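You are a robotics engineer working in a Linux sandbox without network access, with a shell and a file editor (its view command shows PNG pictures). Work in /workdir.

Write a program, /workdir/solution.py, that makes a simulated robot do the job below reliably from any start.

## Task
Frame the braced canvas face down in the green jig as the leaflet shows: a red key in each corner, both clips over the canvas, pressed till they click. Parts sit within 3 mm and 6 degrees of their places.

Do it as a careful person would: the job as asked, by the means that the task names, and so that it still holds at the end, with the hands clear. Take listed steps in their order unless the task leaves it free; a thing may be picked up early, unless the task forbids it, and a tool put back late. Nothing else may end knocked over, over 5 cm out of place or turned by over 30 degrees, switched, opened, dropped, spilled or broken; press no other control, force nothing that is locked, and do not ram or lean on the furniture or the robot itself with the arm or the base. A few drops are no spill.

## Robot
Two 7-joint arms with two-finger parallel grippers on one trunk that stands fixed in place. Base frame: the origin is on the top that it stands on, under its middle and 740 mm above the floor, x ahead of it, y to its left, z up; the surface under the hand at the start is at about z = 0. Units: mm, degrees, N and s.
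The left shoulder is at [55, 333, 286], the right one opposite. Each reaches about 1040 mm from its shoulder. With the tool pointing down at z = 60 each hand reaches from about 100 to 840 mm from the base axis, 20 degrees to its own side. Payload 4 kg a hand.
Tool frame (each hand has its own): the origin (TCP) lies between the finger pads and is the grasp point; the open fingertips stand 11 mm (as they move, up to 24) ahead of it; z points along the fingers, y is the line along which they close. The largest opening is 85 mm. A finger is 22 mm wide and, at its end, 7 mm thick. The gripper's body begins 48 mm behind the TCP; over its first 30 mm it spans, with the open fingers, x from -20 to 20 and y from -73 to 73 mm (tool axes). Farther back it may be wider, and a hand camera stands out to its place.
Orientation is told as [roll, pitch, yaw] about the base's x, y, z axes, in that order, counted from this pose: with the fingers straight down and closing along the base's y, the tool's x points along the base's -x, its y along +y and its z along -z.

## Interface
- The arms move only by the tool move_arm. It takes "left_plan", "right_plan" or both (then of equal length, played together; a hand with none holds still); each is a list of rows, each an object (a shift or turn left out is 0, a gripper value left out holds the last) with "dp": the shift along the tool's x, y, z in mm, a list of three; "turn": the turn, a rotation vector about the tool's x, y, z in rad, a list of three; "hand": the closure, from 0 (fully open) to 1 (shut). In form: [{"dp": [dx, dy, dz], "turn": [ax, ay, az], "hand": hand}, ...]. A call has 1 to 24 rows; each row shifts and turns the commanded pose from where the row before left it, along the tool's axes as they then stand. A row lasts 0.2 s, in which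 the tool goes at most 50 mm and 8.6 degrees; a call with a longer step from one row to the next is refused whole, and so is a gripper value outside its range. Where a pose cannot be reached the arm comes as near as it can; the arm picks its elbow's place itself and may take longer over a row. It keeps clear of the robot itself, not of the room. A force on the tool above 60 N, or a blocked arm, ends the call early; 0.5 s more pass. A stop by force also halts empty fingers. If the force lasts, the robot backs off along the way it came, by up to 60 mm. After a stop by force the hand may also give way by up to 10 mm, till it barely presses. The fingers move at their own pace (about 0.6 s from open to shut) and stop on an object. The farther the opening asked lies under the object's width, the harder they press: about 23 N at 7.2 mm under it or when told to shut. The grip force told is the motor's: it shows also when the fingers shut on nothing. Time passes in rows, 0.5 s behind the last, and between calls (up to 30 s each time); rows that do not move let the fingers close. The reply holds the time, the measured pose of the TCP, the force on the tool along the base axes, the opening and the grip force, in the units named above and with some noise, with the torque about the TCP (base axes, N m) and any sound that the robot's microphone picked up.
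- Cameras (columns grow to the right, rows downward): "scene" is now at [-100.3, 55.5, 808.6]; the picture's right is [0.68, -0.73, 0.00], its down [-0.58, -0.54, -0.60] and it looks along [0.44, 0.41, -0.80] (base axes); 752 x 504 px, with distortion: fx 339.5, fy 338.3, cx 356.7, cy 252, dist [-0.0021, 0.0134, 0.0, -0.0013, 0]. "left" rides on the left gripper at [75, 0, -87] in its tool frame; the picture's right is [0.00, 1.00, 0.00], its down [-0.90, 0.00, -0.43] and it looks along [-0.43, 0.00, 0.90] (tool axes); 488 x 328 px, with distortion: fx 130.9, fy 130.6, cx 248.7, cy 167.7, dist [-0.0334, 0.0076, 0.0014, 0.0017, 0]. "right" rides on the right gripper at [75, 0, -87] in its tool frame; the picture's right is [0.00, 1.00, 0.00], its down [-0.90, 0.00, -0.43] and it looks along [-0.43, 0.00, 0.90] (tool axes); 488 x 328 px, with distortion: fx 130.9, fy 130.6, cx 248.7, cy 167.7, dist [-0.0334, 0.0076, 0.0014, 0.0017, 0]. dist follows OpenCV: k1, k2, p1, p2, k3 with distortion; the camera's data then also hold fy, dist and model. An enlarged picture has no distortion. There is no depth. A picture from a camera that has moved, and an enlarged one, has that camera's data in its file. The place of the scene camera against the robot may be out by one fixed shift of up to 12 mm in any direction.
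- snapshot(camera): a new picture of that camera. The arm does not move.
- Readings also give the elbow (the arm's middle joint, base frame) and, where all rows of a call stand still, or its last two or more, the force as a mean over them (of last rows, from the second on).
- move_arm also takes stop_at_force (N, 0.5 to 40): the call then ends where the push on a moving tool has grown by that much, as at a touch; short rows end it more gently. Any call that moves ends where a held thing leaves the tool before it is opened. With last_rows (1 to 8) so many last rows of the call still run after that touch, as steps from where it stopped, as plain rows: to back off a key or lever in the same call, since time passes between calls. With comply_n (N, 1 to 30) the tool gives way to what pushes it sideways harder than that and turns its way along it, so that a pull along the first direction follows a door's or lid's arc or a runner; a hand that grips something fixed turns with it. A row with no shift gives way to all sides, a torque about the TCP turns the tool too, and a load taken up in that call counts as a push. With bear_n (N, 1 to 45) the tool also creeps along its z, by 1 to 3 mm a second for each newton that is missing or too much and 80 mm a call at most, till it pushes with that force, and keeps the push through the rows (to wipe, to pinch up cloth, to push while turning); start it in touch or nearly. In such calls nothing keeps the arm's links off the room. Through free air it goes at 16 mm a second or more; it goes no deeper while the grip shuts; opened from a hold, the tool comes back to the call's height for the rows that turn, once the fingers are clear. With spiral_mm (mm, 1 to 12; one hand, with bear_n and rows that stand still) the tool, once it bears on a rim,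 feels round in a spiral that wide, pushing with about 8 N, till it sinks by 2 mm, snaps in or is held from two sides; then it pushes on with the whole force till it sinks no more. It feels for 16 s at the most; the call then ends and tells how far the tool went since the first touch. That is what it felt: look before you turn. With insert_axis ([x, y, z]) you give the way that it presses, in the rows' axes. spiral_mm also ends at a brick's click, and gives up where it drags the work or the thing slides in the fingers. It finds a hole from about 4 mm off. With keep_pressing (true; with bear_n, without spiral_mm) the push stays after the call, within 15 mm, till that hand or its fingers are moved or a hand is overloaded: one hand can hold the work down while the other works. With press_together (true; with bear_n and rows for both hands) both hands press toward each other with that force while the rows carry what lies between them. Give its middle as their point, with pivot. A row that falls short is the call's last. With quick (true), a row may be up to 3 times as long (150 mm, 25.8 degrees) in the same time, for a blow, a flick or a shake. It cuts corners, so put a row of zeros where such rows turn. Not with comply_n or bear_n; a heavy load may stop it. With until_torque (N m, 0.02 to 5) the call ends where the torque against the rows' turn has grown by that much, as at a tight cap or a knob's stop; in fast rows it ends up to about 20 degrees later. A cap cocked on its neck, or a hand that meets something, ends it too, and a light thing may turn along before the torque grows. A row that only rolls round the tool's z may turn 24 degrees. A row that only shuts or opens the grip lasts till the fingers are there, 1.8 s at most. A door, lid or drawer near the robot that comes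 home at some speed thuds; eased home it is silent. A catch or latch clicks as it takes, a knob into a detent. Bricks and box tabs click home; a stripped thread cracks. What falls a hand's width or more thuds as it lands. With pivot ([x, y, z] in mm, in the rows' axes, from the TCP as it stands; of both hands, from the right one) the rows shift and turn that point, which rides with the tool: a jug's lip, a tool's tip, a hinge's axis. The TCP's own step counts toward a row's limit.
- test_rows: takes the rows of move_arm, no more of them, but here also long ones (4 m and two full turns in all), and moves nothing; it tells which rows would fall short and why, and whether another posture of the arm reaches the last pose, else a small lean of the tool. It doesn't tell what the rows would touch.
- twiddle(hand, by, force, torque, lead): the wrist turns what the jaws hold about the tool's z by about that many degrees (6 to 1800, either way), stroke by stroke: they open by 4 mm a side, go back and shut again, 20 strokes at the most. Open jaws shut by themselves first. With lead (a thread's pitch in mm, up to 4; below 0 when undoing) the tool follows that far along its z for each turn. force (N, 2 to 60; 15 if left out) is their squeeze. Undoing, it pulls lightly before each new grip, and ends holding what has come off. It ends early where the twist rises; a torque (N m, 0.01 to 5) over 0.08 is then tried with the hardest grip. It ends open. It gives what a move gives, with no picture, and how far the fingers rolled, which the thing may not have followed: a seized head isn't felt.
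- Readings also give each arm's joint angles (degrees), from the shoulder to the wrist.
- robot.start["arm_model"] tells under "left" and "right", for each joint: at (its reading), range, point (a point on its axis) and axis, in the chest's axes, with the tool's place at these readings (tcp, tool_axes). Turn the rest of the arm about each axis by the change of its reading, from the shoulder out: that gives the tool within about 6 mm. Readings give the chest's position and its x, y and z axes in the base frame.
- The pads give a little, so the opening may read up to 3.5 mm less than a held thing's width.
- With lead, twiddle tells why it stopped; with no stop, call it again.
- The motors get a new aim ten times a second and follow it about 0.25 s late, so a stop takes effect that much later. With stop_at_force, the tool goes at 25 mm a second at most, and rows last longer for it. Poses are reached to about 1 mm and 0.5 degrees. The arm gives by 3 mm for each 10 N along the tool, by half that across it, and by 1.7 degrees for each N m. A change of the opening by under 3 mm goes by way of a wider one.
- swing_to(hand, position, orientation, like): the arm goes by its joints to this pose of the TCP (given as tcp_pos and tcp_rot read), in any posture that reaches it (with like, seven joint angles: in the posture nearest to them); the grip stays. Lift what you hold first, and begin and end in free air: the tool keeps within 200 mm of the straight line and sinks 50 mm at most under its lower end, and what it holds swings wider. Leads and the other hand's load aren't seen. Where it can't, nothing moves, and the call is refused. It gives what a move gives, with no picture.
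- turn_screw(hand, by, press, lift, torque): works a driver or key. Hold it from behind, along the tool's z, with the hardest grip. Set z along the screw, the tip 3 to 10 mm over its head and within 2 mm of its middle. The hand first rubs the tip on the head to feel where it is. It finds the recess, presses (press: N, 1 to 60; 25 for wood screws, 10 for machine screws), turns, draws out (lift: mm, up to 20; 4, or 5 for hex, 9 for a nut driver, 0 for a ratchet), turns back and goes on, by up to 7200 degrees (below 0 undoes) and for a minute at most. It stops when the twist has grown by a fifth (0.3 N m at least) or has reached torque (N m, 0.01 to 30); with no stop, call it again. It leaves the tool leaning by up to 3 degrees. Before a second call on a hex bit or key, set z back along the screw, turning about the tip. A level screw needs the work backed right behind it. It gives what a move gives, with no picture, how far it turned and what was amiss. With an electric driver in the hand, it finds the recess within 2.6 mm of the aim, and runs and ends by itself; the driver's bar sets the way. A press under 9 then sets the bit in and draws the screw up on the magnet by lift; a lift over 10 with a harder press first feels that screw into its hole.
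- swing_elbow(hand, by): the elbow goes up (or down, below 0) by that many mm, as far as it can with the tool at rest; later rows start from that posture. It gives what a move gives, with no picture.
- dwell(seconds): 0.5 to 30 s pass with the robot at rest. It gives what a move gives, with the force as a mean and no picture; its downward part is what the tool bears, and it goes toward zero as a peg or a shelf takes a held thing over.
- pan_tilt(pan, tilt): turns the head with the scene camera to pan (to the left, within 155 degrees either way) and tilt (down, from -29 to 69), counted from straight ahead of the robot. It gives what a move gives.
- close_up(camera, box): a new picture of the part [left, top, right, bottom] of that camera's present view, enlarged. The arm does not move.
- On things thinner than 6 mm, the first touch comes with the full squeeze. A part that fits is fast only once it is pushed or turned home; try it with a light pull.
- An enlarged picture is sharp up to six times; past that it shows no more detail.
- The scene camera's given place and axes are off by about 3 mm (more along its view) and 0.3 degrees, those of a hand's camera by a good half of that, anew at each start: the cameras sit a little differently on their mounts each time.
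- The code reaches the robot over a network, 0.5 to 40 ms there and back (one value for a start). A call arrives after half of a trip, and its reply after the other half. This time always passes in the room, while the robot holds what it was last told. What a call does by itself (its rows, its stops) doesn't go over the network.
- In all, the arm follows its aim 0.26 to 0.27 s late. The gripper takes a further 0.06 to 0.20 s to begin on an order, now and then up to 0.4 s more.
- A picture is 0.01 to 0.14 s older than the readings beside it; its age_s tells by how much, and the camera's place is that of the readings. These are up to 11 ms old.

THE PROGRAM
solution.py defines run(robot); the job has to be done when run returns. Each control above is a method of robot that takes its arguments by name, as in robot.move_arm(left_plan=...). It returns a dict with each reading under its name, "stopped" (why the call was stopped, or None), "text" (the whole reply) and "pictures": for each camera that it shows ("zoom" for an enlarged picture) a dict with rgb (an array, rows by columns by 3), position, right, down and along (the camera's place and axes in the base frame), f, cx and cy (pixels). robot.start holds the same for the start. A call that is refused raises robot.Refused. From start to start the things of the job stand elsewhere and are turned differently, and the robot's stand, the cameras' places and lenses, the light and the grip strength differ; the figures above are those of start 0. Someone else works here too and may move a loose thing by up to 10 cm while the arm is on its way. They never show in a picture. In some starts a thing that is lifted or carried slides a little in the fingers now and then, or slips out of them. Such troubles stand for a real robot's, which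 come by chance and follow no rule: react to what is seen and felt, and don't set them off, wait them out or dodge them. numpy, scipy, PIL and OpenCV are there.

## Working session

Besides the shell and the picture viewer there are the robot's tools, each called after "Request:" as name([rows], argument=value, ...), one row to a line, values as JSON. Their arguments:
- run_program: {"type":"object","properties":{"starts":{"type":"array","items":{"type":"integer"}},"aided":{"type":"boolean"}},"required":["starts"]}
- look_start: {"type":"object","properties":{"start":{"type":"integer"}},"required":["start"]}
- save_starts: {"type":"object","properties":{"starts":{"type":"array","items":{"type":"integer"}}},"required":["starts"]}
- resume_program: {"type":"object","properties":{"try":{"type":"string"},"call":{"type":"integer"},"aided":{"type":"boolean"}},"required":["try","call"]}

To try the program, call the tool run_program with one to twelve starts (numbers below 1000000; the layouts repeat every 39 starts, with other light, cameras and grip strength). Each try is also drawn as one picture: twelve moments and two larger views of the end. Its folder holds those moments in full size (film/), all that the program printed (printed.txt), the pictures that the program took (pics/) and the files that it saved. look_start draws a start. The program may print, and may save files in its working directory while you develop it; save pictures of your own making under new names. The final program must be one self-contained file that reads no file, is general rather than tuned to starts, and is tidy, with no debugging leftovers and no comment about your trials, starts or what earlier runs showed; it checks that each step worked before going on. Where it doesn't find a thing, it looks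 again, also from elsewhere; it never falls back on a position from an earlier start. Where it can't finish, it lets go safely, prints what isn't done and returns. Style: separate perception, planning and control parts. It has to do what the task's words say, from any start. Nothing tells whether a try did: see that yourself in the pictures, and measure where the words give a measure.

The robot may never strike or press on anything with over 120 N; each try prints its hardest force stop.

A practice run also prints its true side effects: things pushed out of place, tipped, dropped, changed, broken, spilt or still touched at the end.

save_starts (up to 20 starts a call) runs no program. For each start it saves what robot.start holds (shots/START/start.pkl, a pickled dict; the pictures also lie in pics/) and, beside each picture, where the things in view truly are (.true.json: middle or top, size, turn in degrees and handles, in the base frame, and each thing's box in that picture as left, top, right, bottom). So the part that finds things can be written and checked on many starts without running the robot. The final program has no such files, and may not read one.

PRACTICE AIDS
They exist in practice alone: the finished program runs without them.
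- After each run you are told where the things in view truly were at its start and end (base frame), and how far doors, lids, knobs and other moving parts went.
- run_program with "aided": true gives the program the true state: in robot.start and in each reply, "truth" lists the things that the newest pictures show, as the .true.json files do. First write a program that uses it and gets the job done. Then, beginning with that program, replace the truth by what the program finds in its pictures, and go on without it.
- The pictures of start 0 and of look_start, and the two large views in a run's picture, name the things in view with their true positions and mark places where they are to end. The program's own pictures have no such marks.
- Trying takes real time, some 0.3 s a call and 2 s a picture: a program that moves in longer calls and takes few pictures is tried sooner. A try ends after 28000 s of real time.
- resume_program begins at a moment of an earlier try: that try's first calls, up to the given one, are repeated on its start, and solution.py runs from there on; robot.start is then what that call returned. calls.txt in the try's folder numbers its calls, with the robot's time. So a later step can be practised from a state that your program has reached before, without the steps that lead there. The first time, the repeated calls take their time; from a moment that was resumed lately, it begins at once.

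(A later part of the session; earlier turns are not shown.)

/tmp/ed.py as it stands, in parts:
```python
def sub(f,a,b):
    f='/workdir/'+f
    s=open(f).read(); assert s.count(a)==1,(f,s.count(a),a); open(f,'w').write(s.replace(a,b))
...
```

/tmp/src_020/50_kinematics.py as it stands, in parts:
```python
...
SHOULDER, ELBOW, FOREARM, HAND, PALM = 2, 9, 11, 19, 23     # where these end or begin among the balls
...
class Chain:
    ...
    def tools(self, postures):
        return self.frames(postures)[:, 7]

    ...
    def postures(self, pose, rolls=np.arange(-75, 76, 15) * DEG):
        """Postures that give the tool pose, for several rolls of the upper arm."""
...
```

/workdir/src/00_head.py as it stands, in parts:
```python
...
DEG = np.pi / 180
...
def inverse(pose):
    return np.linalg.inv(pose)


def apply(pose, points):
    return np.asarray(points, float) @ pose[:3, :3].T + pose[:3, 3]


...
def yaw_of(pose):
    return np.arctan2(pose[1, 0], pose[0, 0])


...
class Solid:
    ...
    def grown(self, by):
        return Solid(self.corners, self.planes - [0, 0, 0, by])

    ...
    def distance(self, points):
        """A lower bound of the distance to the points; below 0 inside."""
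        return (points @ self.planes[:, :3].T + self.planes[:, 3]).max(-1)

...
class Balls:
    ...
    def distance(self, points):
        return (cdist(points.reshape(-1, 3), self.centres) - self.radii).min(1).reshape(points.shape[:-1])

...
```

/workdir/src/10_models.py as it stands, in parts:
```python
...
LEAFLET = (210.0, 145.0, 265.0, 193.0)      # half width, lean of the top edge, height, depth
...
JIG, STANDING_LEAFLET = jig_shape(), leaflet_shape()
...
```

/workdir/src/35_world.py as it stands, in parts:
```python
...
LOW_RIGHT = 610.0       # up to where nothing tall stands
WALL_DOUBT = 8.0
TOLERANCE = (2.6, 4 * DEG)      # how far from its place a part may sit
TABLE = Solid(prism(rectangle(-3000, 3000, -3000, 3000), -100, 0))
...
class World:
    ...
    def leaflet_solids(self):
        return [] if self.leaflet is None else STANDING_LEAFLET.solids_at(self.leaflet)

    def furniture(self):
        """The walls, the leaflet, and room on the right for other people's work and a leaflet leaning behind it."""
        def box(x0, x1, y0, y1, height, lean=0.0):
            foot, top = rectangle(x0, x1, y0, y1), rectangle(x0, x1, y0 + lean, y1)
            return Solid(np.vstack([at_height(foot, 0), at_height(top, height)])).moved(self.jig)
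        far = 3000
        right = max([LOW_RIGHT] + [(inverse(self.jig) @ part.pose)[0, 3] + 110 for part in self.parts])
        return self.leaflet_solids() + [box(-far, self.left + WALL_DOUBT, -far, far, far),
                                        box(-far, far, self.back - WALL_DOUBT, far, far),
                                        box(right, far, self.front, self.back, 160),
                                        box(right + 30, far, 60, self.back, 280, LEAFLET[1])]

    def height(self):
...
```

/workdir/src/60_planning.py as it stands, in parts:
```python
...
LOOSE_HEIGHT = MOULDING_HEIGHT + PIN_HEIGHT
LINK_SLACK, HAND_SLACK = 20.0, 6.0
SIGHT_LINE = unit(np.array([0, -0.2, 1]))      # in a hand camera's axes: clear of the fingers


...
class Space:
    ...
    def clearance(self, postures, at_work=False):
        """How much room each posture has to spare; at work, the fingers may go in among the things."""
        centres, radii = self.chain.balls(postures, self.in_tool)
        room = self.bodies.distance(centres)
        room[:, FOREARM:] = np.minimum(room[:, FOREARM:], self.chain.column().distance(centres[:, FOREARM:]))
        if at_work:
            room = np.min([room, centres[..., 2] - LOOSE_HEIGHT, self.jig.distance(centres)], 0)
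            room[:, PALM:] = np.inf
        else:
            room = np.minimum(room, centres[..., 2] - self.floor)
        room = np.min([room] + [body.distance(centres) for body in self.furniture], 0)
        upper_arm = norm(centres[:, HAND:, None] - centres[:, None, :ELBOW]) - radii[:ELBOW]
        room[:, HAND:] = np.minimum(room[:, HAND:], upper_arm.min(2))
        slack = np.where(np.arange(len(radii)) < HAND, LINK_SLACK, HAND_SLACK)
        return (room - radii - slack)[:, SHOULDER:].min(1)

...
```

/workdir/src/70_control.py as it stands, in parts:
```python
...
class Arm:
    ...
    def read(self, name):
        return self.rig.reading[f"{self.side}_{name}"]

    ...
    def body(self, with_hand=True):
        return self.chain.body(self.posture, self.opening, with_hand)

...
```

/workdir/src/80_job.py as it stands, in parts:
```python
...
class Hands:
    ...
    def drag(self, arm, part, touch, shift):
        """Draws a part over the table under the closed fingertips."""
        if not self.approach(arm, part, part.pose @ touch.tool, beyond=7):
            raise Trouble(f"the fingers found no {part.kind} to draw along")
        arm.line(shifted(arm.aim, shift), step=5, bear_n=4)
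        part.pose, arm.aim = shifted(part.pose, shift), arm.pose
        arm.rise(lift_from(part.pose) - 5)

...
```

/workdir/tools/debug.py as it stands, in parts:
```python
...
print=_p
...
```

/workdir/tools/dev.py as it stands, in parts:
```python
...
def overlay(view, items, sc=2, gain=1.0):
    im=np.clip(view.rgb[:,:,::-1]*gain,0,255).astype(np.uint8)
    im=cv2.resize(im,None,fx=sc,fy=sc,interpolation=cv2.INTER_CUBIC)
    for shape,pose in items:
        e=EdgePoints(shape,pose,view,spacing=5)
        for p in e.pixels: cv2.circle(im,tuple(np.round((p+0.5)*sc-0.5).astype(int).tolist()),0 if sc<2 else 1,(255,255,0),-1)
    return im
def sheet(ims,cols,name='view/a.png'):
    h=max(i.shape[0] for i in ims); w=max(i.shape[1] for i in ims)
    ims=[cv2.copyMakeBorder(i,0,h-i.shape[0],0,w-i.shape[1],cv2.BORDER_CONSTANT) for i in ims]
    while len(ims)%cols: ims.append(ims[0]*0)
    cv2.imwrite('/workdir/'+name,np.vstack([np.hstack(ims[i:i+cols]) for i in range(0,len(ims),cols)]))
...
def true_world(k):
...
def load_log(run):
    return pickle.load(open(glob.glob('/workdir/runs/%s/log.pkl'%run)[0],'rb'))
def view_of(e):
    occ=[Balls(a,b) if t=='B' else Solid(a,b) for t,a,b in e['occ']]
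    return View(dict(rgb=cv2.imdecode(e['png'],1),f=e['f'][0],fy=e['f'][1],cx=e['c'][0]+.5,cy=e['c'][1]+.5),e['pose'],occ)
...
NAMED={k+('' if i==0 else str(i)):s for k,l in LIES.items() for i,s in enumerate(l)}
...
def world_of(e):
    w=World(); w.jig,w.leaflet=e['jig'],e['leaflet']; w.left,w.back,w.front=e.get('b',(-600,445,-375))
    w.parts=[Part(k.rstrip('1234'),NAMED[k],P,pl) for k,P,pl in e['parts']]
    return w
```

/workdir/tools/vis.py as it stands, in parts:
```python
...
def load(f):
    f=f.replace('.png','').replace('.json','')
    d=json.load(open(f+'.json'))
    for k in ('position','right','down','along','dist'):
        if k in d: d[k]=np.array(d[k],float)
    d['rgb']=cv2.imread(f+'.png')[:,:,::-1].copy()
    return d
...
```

View /workdir/view/a.png

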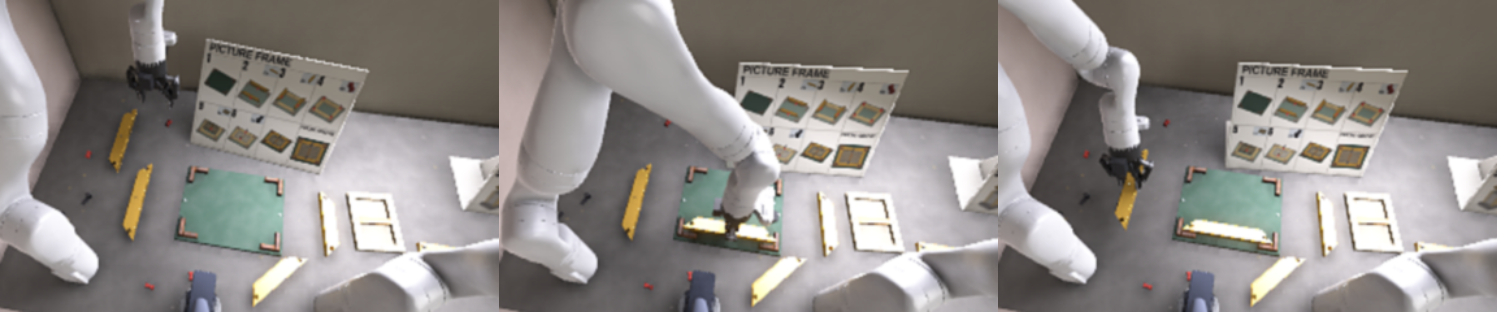

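```bash
cd /workdir && cat > /tmp/t52.py <<'EOF'
exec(open('/workdir/tools/dev.py').read())
L=load_log('025_start134')['log']
_,C,q=true_world(17); w=world_of(L[35]); ch=C['left']
print(w.leaflet[:3,3],yaw_of(w.leaflet)/DEG)
a,b=L[34]['tool'],L[35]['tool']; name,it=L[35]['load']
A,B=ch.postures(a),ch.postures(b); print(A/DEG); print(B/DEG)
qa=A[np.argmin(np.abs(A[:,2]))]; qb=B[np.argmin(np.abs(B[:,2]))]
path=np.linspace(qa,qb,12); T=ch.tools(path); leaf=w.leaflet_solids()[0]
for t in T:
    pts=apply(t@it,NAMED[name].skin); print(t[:3,3],round(yaw_of(t)/DEG),'dist %.0f'%leaf.distance(pts).min(),pts[leaf.distance(pts).argmin()])
for i in (32,34,35,36):
    pass
sheet([overlay(view_of(L[i]),[(STANDING_LEAFLET,w.leaflet)],1) for i in (31,32,33,34,35,36)],3)
EOF
timeout 100 python3 /tmp/t52.py
```

```text
[ 487.75 -100.68    0.  ] -96.71926692814405
[[-41.43  55.01 -73.53 106.3   58.48  67.31 -53.33]
 [-36.49  45.27 -58.91 106.46  46.98  56.4  -43.54]
 [-29.16  38.41 -44.34 106.72  35.03  49.22 -32.89]
 [-20.22  33.9  -29.69 107.05  23.09  44.86 -21.96]
 [-10.27  31.24 -14.92 107.44  11.4   42.56 -11.08]
 [  0.22  30.09  -0.   107.86   0.    41.85  -0.33]
 [ 10.89  30.35  15.06 108.29 -11.21  42.57  10.36]
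 [ 21.35  32.15  30.28 108.69 -22.39  44.85  21.08]
 [ 31.09  35.88  45.63 109.05 -33.68  49.15  31.9 ]
 [ 39.39  42.22  61.07 109.32 -45.01  56.37  42.63]
 [ 45.19  51.9   76.49 109.49 -55.96  67.6   52.65]]
[[ 25.22  53.89 -73.47 108.18  57.49  66.13 -30.93]
 [ 30.28  44.09 -58.87 108.35  45.99  55.32 -20.76]
 [ 37.76  37.26 -44.32 108.6   34.07  48.31  -9.87]
 [ 46.85  32.8  -29.68 108.93  22.23  44.13   1.18]
 [ 56.94  30.17 -14.91 109.32  10.73  41.96  12.06]
 [ 67.58  29.04   0.   109.74  -0.42  41.34  22.74]
 [ 78.39  29.29  15.07 110.17 -11.35  42.08  33.32]
 [ 88.99  31.05  30.29 110.57 -22.26  44.32  43.95]
 [ 98.89  34.72  45.65 110.93 -33.3   48.52  54.75]
 [107.35  41.01  61.11 111.2  -44.45  55.63  65.58]
 [113.28  50.74  76.55 111.38 -55.26  66.81  75.85]]
[482.5 327.  106.9] 0 dist 184 [372.42 309.81  73.92]
[478.69 281.91 106.98] -8 dist 149 [598.97 247.63  74.75]
[470.09 237.6  107.05] -16 dist 87 [584.24 186.53  74.78]
[456.84 194.58 107.12] -24 dist 26 [562.53 127.76  74.8 ]
[439.1  153.33 107.2 ] -33 dist 13 [534.17  72.12  74.84]
[417.1  114.31 107.27] -41 dist 38 [499.61  20.39  74.87]
[391.11  77.97 107.34] -49 dist 68 [459.38 -26.75  74.91]
[361.46  44.71 107.42] -57 dist 98 [426.39 -12.01  74.81]
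[328.5   14.88 107.49] -65 dist 131 [384.67 -50.51  74.84]
[292.64 -11.17 107.56] -74 dist 167 [338.89 -83.89  74.89]
[254.28 -33.17 107.63] -82 dist 207 [ 289.69 -111.74   74.93]
[213.9 -50.9 107.7] -90 dist 250 [ 237.73 -133.71   74.97]
```

View /workdir/view/a.png

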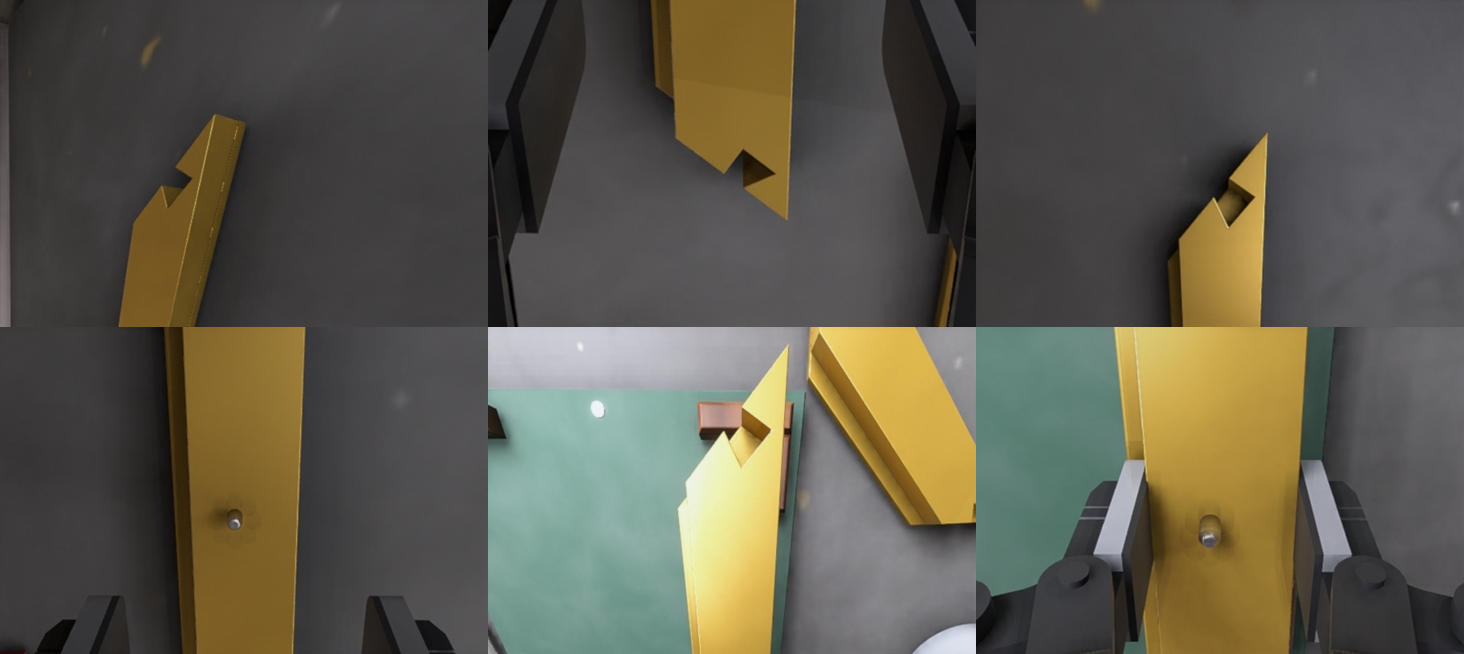

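```bash
cd /workdir && cat > /tmp/t53.py <<'EOF'
exec(open('/workdir/tools/dev.py').read())
for k in range(20):
    try: t=[t for f in glob.glob('/workdir/shots/%d/pics/*.true.json'%k) for t in json.load(open(f))['things'] if 'frame leaflet' in t['name']][0]
    except IndexError: print(k,'-'); continue
    w,C,q=true_world(k)
    if w.leaflet is None: print(k,'none'); continue
    c=apply(inverse(w.leaflet),[t['centre'][0],t['centre'][1],0])
    print(k,c,'yaw err %.1f'%(t['yaw']-yaw_of(w.leaflet)/DEG),t.get('size'),'foot y in jig %.0f x %.0f'%tuple((inverse(w.jig)@w.leaflet)[[1,0],3]))
EOF
timeout 300 python3 /tmp/t53.py
```

```text
0 -
1 [11.59 95.04  0.  ] yaw err 0.6 [420.0, 193.0, 265.0] foot y in jig 184 x -21
2 [-4.87 99.15  0.  ] yaw err 0.5 [420.0, 193.0, 265.0] foot y in jig 169 x 1
3 [ 2.02 98.37  0.  ] yaw err 0.0 [420.0, 193.0, 265.0] foot y in jig 212 x 47
4 [ 4.67 96.46  0.  ] yaw err -0.5 [420.0, 193.0, 265.0] foot y in jig 185 x -14
5 [ 0.06 81.    0.  ] yaw err -0.1 [420.0, 193.0, 265.0] foot y in jig 184 x 86
6 [ 3.39 90.46  0.  ] yaw err 0.2 [420.0, 193.0, 265.0] foot y in jig 208 x -12
7 [-4.7  88.83  0.  ] yaw err -1.0 [420.0, 193.0, 265.0] foot y in jig 204 x -63
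8 [ 4.79 92.01  0.  ] yaw err 0.8 [420.0, 193.0, 265.0] foot y in jig 186 x -63
9 [ 1.51 98.53  0.  ] yaw err -0.2 [420.0, 193.0, 265.0] foot y in jig 171 x -74
10 [ -9.71 100.91   0.  ] yaw err 0.3 [420.0, 193.0, 265.0] foot y in jig 189 x -56
11 [-7.   99.88  0.  ] yaw err -0.4 [420.0, 193.0, 265.0] foot y in jig 184 x -106
12 -
13 [ 0.01 96.56  0.  ] yaw err -0.6 [420.0, 193.0, 265.0] foot y in jig 218 x -65
14 -
15 [ 6.29 86.22  0.  ] yaw err -0.3 [420.0, 193.0, 265.0] foot y in jig 156 x 65
16 -
17 [-4.8  84.78  0.  ] yaw err -0.2 [420.0, 193.0, 265.0] foot y in jig 196 x 56
18 [-9.67 98.28  0.  ] yaw err 0.6 [420.0, 193.0, 265.0] foot y in jig 164 x -37
19 [ 4.2  97.05  0.  ] yaw err -0.6 [420.0, 193.0, 265.0] foot y in jig 217 x -70
```

```bash
cd /workdir && grep -B7 -A12 "did not go into" runs/026_start125/trace.txt | cut -c1-190; sed -n '/closed to 0/,$p' runs/026_start135/trace.txt | sed -n '14,42p' | cut -c1-170
```

```text
[ 123| 67] NOW short moulding2 (605.3 -441.3 0.0|179.4)
[ 123| 67] PLAN long moulding right (299.5 101.2 0.0|0.2) -> 1 (376.7 -99.9 12.0|90.2) lean 0 gc 0.0 open 52 cost 1.4 1.9s
[ 144| 71]   rec key OK (318.7 55.5 0.0|-4.8) d (0.2 0.6 0.0|-1.1) 0.75:0.75  [43]
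[ 144| 74]   rec long moulding OK (299.8 101.9 -0.8|0.0) d (0.2 0.7 -0.8|-0.1) 0.94:0.83 0.74  [44, 45, 46]
[ 150| 77]   grip 34.1 F 43 err [-0.1  0.7  1. ]
[ 158| 81]   inhand long moulding 0.92:0.77 (0.4 -0.0 1.2|-0.0 -0.1 -0.1) [47, 48]
[ 165| 84]   lower left 4.2 part-seat (-0.3 0.2 4.2|-0.0 0.1 -0.1) F [ 0.2  0.6 -0.1]
[ 166| 85] Setback: a long moulding did not go into its place
[ 167| 88]   inhand long moulding 0.92:0.76 (0.2 0.1 6.6|0.1 0.3 -0.0) [49, 50]
[ 175| 91]   lower left -2.3 part-seat (0.3 -0.1 -2.3|0.0 -0.3 -0.2) F [ 0.  -0.1  1. ]
[ 177| 96]   rec long moulding NO (377.3 -99.6 9.6|90.0) d (0.3 -0.5 -2.4|-0.2) 0.89:0.16 0.76  [51, 52, 53]
[ 183| 97] see [376.7 -99.9  34. ] 2 right 54
[ 183|100]   rec long moulding OK (377.1 -99.7 11.2|90.1) d (0.2 -0.3 -0.8|-0.2) 0.87:0.73 0.83  [54, 55, 56]
[ 183|100] FITTED long moulding 1 (0.2 -0.3 0.0|-0.2) 56
[ 183|100] PLAN long moulding right (239.3 204.9 0.0|-0.1) -> 0 (213.7 -100.5 12.0|-89.8) lean 0 gc 0.0 open 52 cost 1.2 0.5s
[ 189|105]   rec long moulding OK (239.9 205.6 -0.7|-0.3) d (0.6 0.7 -0.7|-0.1) 0.95:0.83 0.78  [57, 58, 59]
[ 195|108]   grip 33.8 F 42 err [ 0.8 -0.4  0.4]
[ 202|112]   inhand long moulding 0.85:0.77 (0.2 -0.0 1.3|-0.0 -0.2 -0.1) [60, 61]
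[ 209|115]   lower left -1.4 part-seat (0.0 0.2 -1.4|-0.0 0.2 -0.1) F [-0.1  0.8  0.1]
[ 212|120]   rec long moulding OK (213.0 -100.6 10.8|-89.9) d (0.1 -0.7 -1.2|-0.1) 0.90:0.80  [62, 63, 64]
[ 195|106] FITTED long moulding 1 (-0.1 -0.3 0.0|0.1) 64
[ 195|106] PLAN long moulding left (862.6 299.1 0.0|46.8) -> None (834.9 310.6 0.0|46.8) lean 24 gc 2.0 open 0 cost 2.8 7.3s
[ 210|111]   rec long moulding OK (862.9 299.0 -0.3|46.9) d (0.1 -0.3 -0.3|0.1) 0.86:0.79  [65, 66]
[ 216|114] Setback: the fingers found no long moulding to draw along
[ 217|115] PLAN long moulding left (862.9 299.0 0.0|46.9) -> None (835.2 310.5 0.0|46.9) lean 24 gc 2.0 open 0 cost 2.5 7.5s
[ 227|119]   rec long moulding OK (862.7 298.8 -0.1|46.9) d (-0.3 -0.0 -0.1|-0.0) 0.85:0.79  [67, 68]
[ 232|122] Setback: the fingers found no long moulding to draw along
[ 234|123] PLAN long moulding left (862.7 298.8 0.0|46.9) -> None (834.9 310.2 0.0|46.9) lean 24 gc 2.0 open 0 cost 2.8 7.0s
[ 243|127]   rec long moulding OK (863.8 299.0 -0.1|47.0) d (0.9 -0.7 -0.1|0.1) 0.87:0.80  [69, 70]
[ 249|130] Setback: the fingers found no long moulding to draw along
[ 250|131] PLAN long moulding left (863.8 299.0 0.0|47.0) -> None (836.1 310.5 0.0|47.0) lean 24 gc 2.0 open 0 cost 3.1 6.7s
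[ 259|135]   rec long moulding OK (864.0 298.9 -0.1|47.0) d (0.1 -0.1 -0.1|-0.0) 0.86:0.80  [71, 72]
[ 265|138] Setback: the fingers found no long moulding to draw along
[ 266|139] PLAN long moulding left (864.0 298.9 0.0|47.0) -> None (836.3 310.4 0.0|47.0) lean 24 gc 2.0 open 0 cost 3.4 6.9s
[ 275|143]   rec long moulding OK (864.5 298.7 -0.0|47.0) d (0.1 -0.6 -0.0|0.0) 0.86:0.80  [73, 74]
[ 284|148]   dragged to (836.7 310.1 0.0|47.0)
[ 284|148] PLAN long moulding left (836.7 310.1 0.0|47.0) -> None (297.9 -98.9 0.0|90.2) lean 12 gc 4.3 open 52 cost 10.1 3.0s
[ 293|153]   rec long moulding OK (847.6 307.3 0.2|45.9) d (5.3 -9.8 0.2|-1.2) 0.92:0.81 0.79  [75, 76, 77]
[ 299|156]   grip 34.1 F 34 err [ 0.1 -0.3  0.3]
[ 302|157]   route 3 0.5s
[ 313|162]   inhand long moulding 0.94:0.82 (-0.1 0.3 0.7|0.1 -0.1 -0.0) [78, 79]
[ 319|164]   lower left -0.8 part-seat (0.6 -0.6 -0.8|0.2 0.0 0.0) F [ 0.2 -0.7  0.3]
[ 322|166] PLAN long moulding left (297.9 -98.9 0.0|90.2) -> 0 (292.9 272.7 12.0|-134.8) lean 12 gc 0.7 open 52 cost 4.2 1.6s
[ 326|171]   rec long moulding OK (298.5 -98.6 -0.4|90.2) d (0.3 -0.6 -0.4|0.0) 0.92:0.73 0.78  [80, 81, 82]
[ 332|174]   grip 34.2 F 34 err [ 1.  -0.3  0.4]
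[ 339|179]   inhand long moulding 0.89:0.81 (0.0 -0.3 1.1|-0.2 -0.3 -0.2) [83, 84]
[ 346|182]   lower left -0.9 part-seat (0.2 0.2 -0.9|-0.1 0.1 0.1) F [ 0.5 -0.7  1.7]
[ 348|186]   rec long moulding OK (292.8 273.2 11.3|-134.7) d (-0.3 -0.4 -0.7|0.1) 0.94:0.83  [85, 86]
[ 348|186] FITTED long moulding 0 (-0.3 -0.4 0.0|0.1) 86
```

```bash
cd /workdir && cat > /tmp/e.py <<'EOF'
exec(open('/tmp/ed.py').read())
sub('src/80_job.py','beyond=7','beyond=12')
sub('src/35_world.py','WALL_DOUBT = 8.0\n','DOUBT = 8.0             # by how much a wall or the leaflet may be nearer than it seems\n')
sub('src/35_world.py','''        return self.leaflet_solids() + [box(-far, self.left + WALL_DOUBT, -far, far, far),
                                        box(-far, far, self.back - WALL_DOUBT, far, far),
                                        box(right, far, self.front, self.back, 160),
                                        box(right + 30, far, 60, self.back, 280, LEAFLET[1])]
''','''        bodies = self.leaflet_solids() + [box(-far, self.left, -far, far, far), box(-far, far, self.back, far, far)]
        return [body.grown(DOUBT) for body in bodies] + [box(right, far, self.front, self.back, 160),
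                                                         box(right + 30, far, 60, self.back, 280, LEAFLET[1])]
''')
sub('src/60_planning.py','LINK_SLACK, HAND_SLACK = 20.0, 6.0\n','LINK_SLACK, HAND_SLACK = 20.0, 6.0\nSWING_SLACK = 18.0      # how much further the hand and its load keep from the furniture on their way\n')
sub('src/60_planning.py','''        if at_work:
            room = np.min([room, centres[..., 2] - LOOSE_HEIGHT, self.jig.distance(centres)], 0)
            room[:, PALM:] = np.inf
        else:
            room = np.minimum(room, centres[..., 2] - self.floor)
        room = np.min([room] + [body.distance(centres) for body in self.furniture], 0)
''','''        to_furniture = np.min([body.distance(centres) for body in self.furniture], 0)
        if at_work:
            room = np.min([room, centres[..., 2] - LOOSE_HEIGHT, self.jig.distance(centres)], 0)
            room[:, PALM:] = np.inf
        else:
            room = np.minimum(room, centres[..., 2] - self.floor)
            to_furniture[:, HAND:] -= SWING_SLACK
        room = np.minimum(room, to_furniture)
''')
EOF
python3 /tmp/e.py; cat tools/plan_all.py; cat tools/stress.py
```

```text
exec(open('/workdir/tools/dev.py').read())
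for k in map(int,sys.argv[1:]):
    w,C,q=true_world(k); P=Planner(w,C); out=[]; t00=time.time()
    print('layout',k,'jig',w.jig[:2,3].round(),round(yaw_of(w.jig)/DEG),len(w.parts))
    def go(side,end,load=None,opening=50):
        o='left' if side=='right' else 'right'; t0=time.time()
        r=Space(w,C[side],C[o].body(q[o]),opening,load).route(q[side],end,[],P.random)
        if r is None: pickle.dump((k,side,q[side],end,q[o],opening,[(p.kind,p.pose,p.place) for p in w.parts],load and (w.parts.index(load.part),load.in_tool)),open('/tmp/none_%d_%d.pkl'%(k,len(w.fitted(*PLACES))),'wb'))
        T=0 if r is None else sum(np.abs(a-b).max() for a,b in zip([q[side]]+r,r))/DEG/20
        q[side]=end; return ('NONE' if r is None else '%d/%.0fs'%(len(r),T))+('[%.1f]'%(time.time()-t0) if time.time()-t0>1 else '')
    print('  park',[ (go(s,P.rest(s)),round(q[s][0]/DEG)) for s in C]); cur=None
    for kind in PLACES:
        n=0
        while w.loose(kind) and n<8:
            n+=1; t0=time.time()
            tr=P.transfer(w.loose(kind),{s:(q[s],0 if s==cur else 1) for s in C}); t1=time.time()-t0
            if tr is None: print('  ',kind,'NO PLAN',[p.pose[:2,3].round() for p in w.loose(kind)],w.open_places(kind),'%.1f'%t1); break
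            pk=go(cur,P.rest(cur)) if cur not in (None,tr.side) else ''
            cur=tr.side; a=go(cur,tr.posture); load=Load(tr.part,tr.grasp,inverse(tr.grasp.tool),tr.goal)
            g,put=P.delivery(cur,load,q[cur]); b=go(cur,put,load,tr.grasp.width) if tr.grasp.width else 'DRAG'
            lean=np.degrees(np.arccos(-tr.grasp.tool[2,2]))
            if tr.grasp.cost>3 or g.place is None or 'NONE' in a+b+pk or '[' in a+b+pk or t1>8 :
                print('  ',kind,tr.part.pose[:2,3].round(),cur,'->',g.place,g.pose[:2,3].round(),'lean %.0f gc %.1f cost %.1f'%(lean,tr.grasp.cost,tr.cost),pk,a,b,'t %.1f'%t1)
            tr.part.pose=g.pose; tr.part.place=g.place
    print('  total %.0f s'%(time.time()-t00))
exec(open('/workdir/tools/dev.py').read())
import os
if not os.path.exists('/tmp/worlds.pkl'):
    out=[]
    for k in range(20):
        w,C,q=true_world(k); out.append((w.jig,w.leaflet,[(p.kind,inverse(w.jig)@p.pose) for p in w.parts],C,q))
    pickle.dump(out,open('/tmp/worlds.pkl','wb'))
WS=pickle.load(open('/tmp/worlds.pkl','rb'))
POOL={kind:[P for W in WS for k,P in W[2] if k==kind or (SHAPES[kind].small and SHAPES[k].small)] for kind in PLACES}
def synth(seed):
    r=np.random.default_rng(seed); jig,leaf,_,C,q=WS[r.integers(20)]
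    w=World(); w.jig,w.leaflet=jig,leaf; w.left,w.back,w.front=-600,445,-375
    fix=[Balls.along((x,y,0),(x,y,30),46) for x,y in ((60,330),(60,-330),(0,0))]+w.leaflet_solids()
    for kind in PLACES:
        while w.missing(kind):
            sh=SHAPES[kind]; P=POOL[kind][r.integers(len(POOL[kind]))]
            P=jig@shifted(P,(*r.normal(0,25 if sh.small else 12,2),0))@flat(0,0,0,r.uniform(-np.pi,np.pi) if sh.small else r.normal(0,0.06))
            pts=apply(P,sh.skin); loc=apply(inverse(jig),pts)
            if loc[:,0].min()<-585 or min(b.distance(pts).min() for b in w.things())<5 or min(b.distance(pts).min() for b in fix)<14: continue
            w.parts.append(Part(kind,sh,P))
    return w,C,{k:v.copy() for k,v in q.items()}
def play(w,C,q,tag,verbose=False):
    P=Planner(w,C); notes=[]; bad=False
    def go(side,end,load=None,opening=50):
        o='left' if side=='right' else 'right'
        r=Space(w,C[side],C[o].body(q[o]),opening,load).route(q[side],end,[],P.random)
        q[side]=end; return r is not None
    for s in C: go(s,P.rest(s))
    cur=None
    for kind in PLACES:
        n=0
        while w.loose(kind):
            n+=1; t0=time.time()
            tr=P.transfer(w.loose(kind),{s:(q[s],0 if s==cur else 1) for s in C}); t1=time.time()-t0
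            if tr is None or n>12:
                notes.append('FAIL %s %s %s open %s'%('loop' if tr else 'noplan',kind,[(*p.pose[:2,3].round().astype(int).tolist(),round(yaw_of(p.pose)/DEG)) for p in w.loose(kind)],w.open_places(kind)))
                pickle.dump((w.jig,w.leaflet,[(p.kind,p.pose,p.place) for p in w.parts],C,q),open('/tmp/fail_%s_%s.pkl'%(tag,kind[:4]),'wb'))
                for p,i in zip(w.loose(kind),w.open_places(kind)): p.pose,p.place=w.nominal(kind,i),i
                break
            ok=[go(cur,P.rest(cur)) if cur not in (None,tr.side) else True]
            cur=tr.side; ok.append(go(cur,tr.posture)); load=Load(tr.part,tr.grasp,inverse(tr.grasp.tool),tr.goal); g=tr.goal
            if tr.grasp.width:
                w.parts.remove(tr.part); g,put=P.delivery(cur,load,q[cur]); ok.append(go(cur,put,load,tr.grasp.width)); w.parts.append(tr.part)
            else: notes.append('drag %s'%kind[:4])
            if not all(ok): notes.append('NOROUTE %s %s %s %s'%(kind,cur,tr.part.pose[:2,3].round(),ok))
            if t1>30: notes.append('slow %s %.0f'%(kind[:4],t1))
            if verbose: print(kind,cur,tr.part.pose[:2,3].round(),'->',g.place,g.pose[:2,3].round(),'w %.0f lean %.0f gc %.1f'%(tr.grasp.width,np.degrees(np.arcsin(tr.grasp.tool[2,0])),tr.grasp.cost),ok,'%.0fs'%t1)
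            tr.part.pose=g.pose; tr.part.place=g.place; tr.part.wear+=0.3
    return notes
if __name__=='__main__' and len(sys.argv)>2 and sys.argv[1].isdigit():
    for seed in range(int(sys.argv[1]),int(sys.argv[2])):
        w,C,q=synth(seed); t0=time.time()
        try: notes=play(w,C,q,seed)
        except Exception as e: notes=['CRASH %r'%e]
        print(seed,w.jig[:2,3].round(),'%.0fs'%(time.time()-t0),*notes,sep=' | ',flush=True)
```

```bash
cd /workdir; ls; ls src tools runs | head -100; wc -l src/*.py
```

```text
pics
runs
shots
solution.py
src
start0
tools
view
runs:
002_start1
003_start1
004_start1
005_start1
006_start3
007_start3
008_start3
009_start3
010_start3
011_start3
012_start3
013_start13
014_start39
014_start40
014_start41
014_start42
014_start43
014_start44
014_start45
014_start46
014_start47
014_start48
014_start49
014_start50
015_start0
015_start3
016_start39
016_start42
016_start45
016_start47
016_start49
016_start50
016_start56
016_start58
017_start13
017_start17
017_start3
017_start5
018_start3
018_start44
018_start45
018_start47
018_start49
018_start50
018_start52
018_start58
019_start0
019_start42
019_start45
019_start47
020_start42
020_start43
020_start44
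020_start45
020_start49
020_start54
020_start57
020_start58
021_start41
021_start45
021_start49
021_start56
022_start41
022_start45
022_start49
022_start56
023_start41
023_start84
023_start85
023_start88
023_start89
023_start93
023_start95
023_start97
024_start80
024_start84
024_start85
024_start86
024_start89
024_start93
024_start95
024_start97
025_start119
025_start120
025_start124
025_start127
025_start128
025_start132
025_start134
025_start136
026_start119
026_start120
026_start124
026_start125
026_start128
026_start132
026_start135
026_start136

   280 src/00_head.py
   217 src/10_models.py
   297 src/20_fit.py
    89 src/30_search.py
   162 src/35_world.py
   186 src/40_recognition.py
   138 src/50_kinematics.py
   508 src/60_planning.py
   145 src/70_control.py
   120 src/75_eyes.py
   329 src/77_mover.py
   352 src/80_job.py
  2823 total
```

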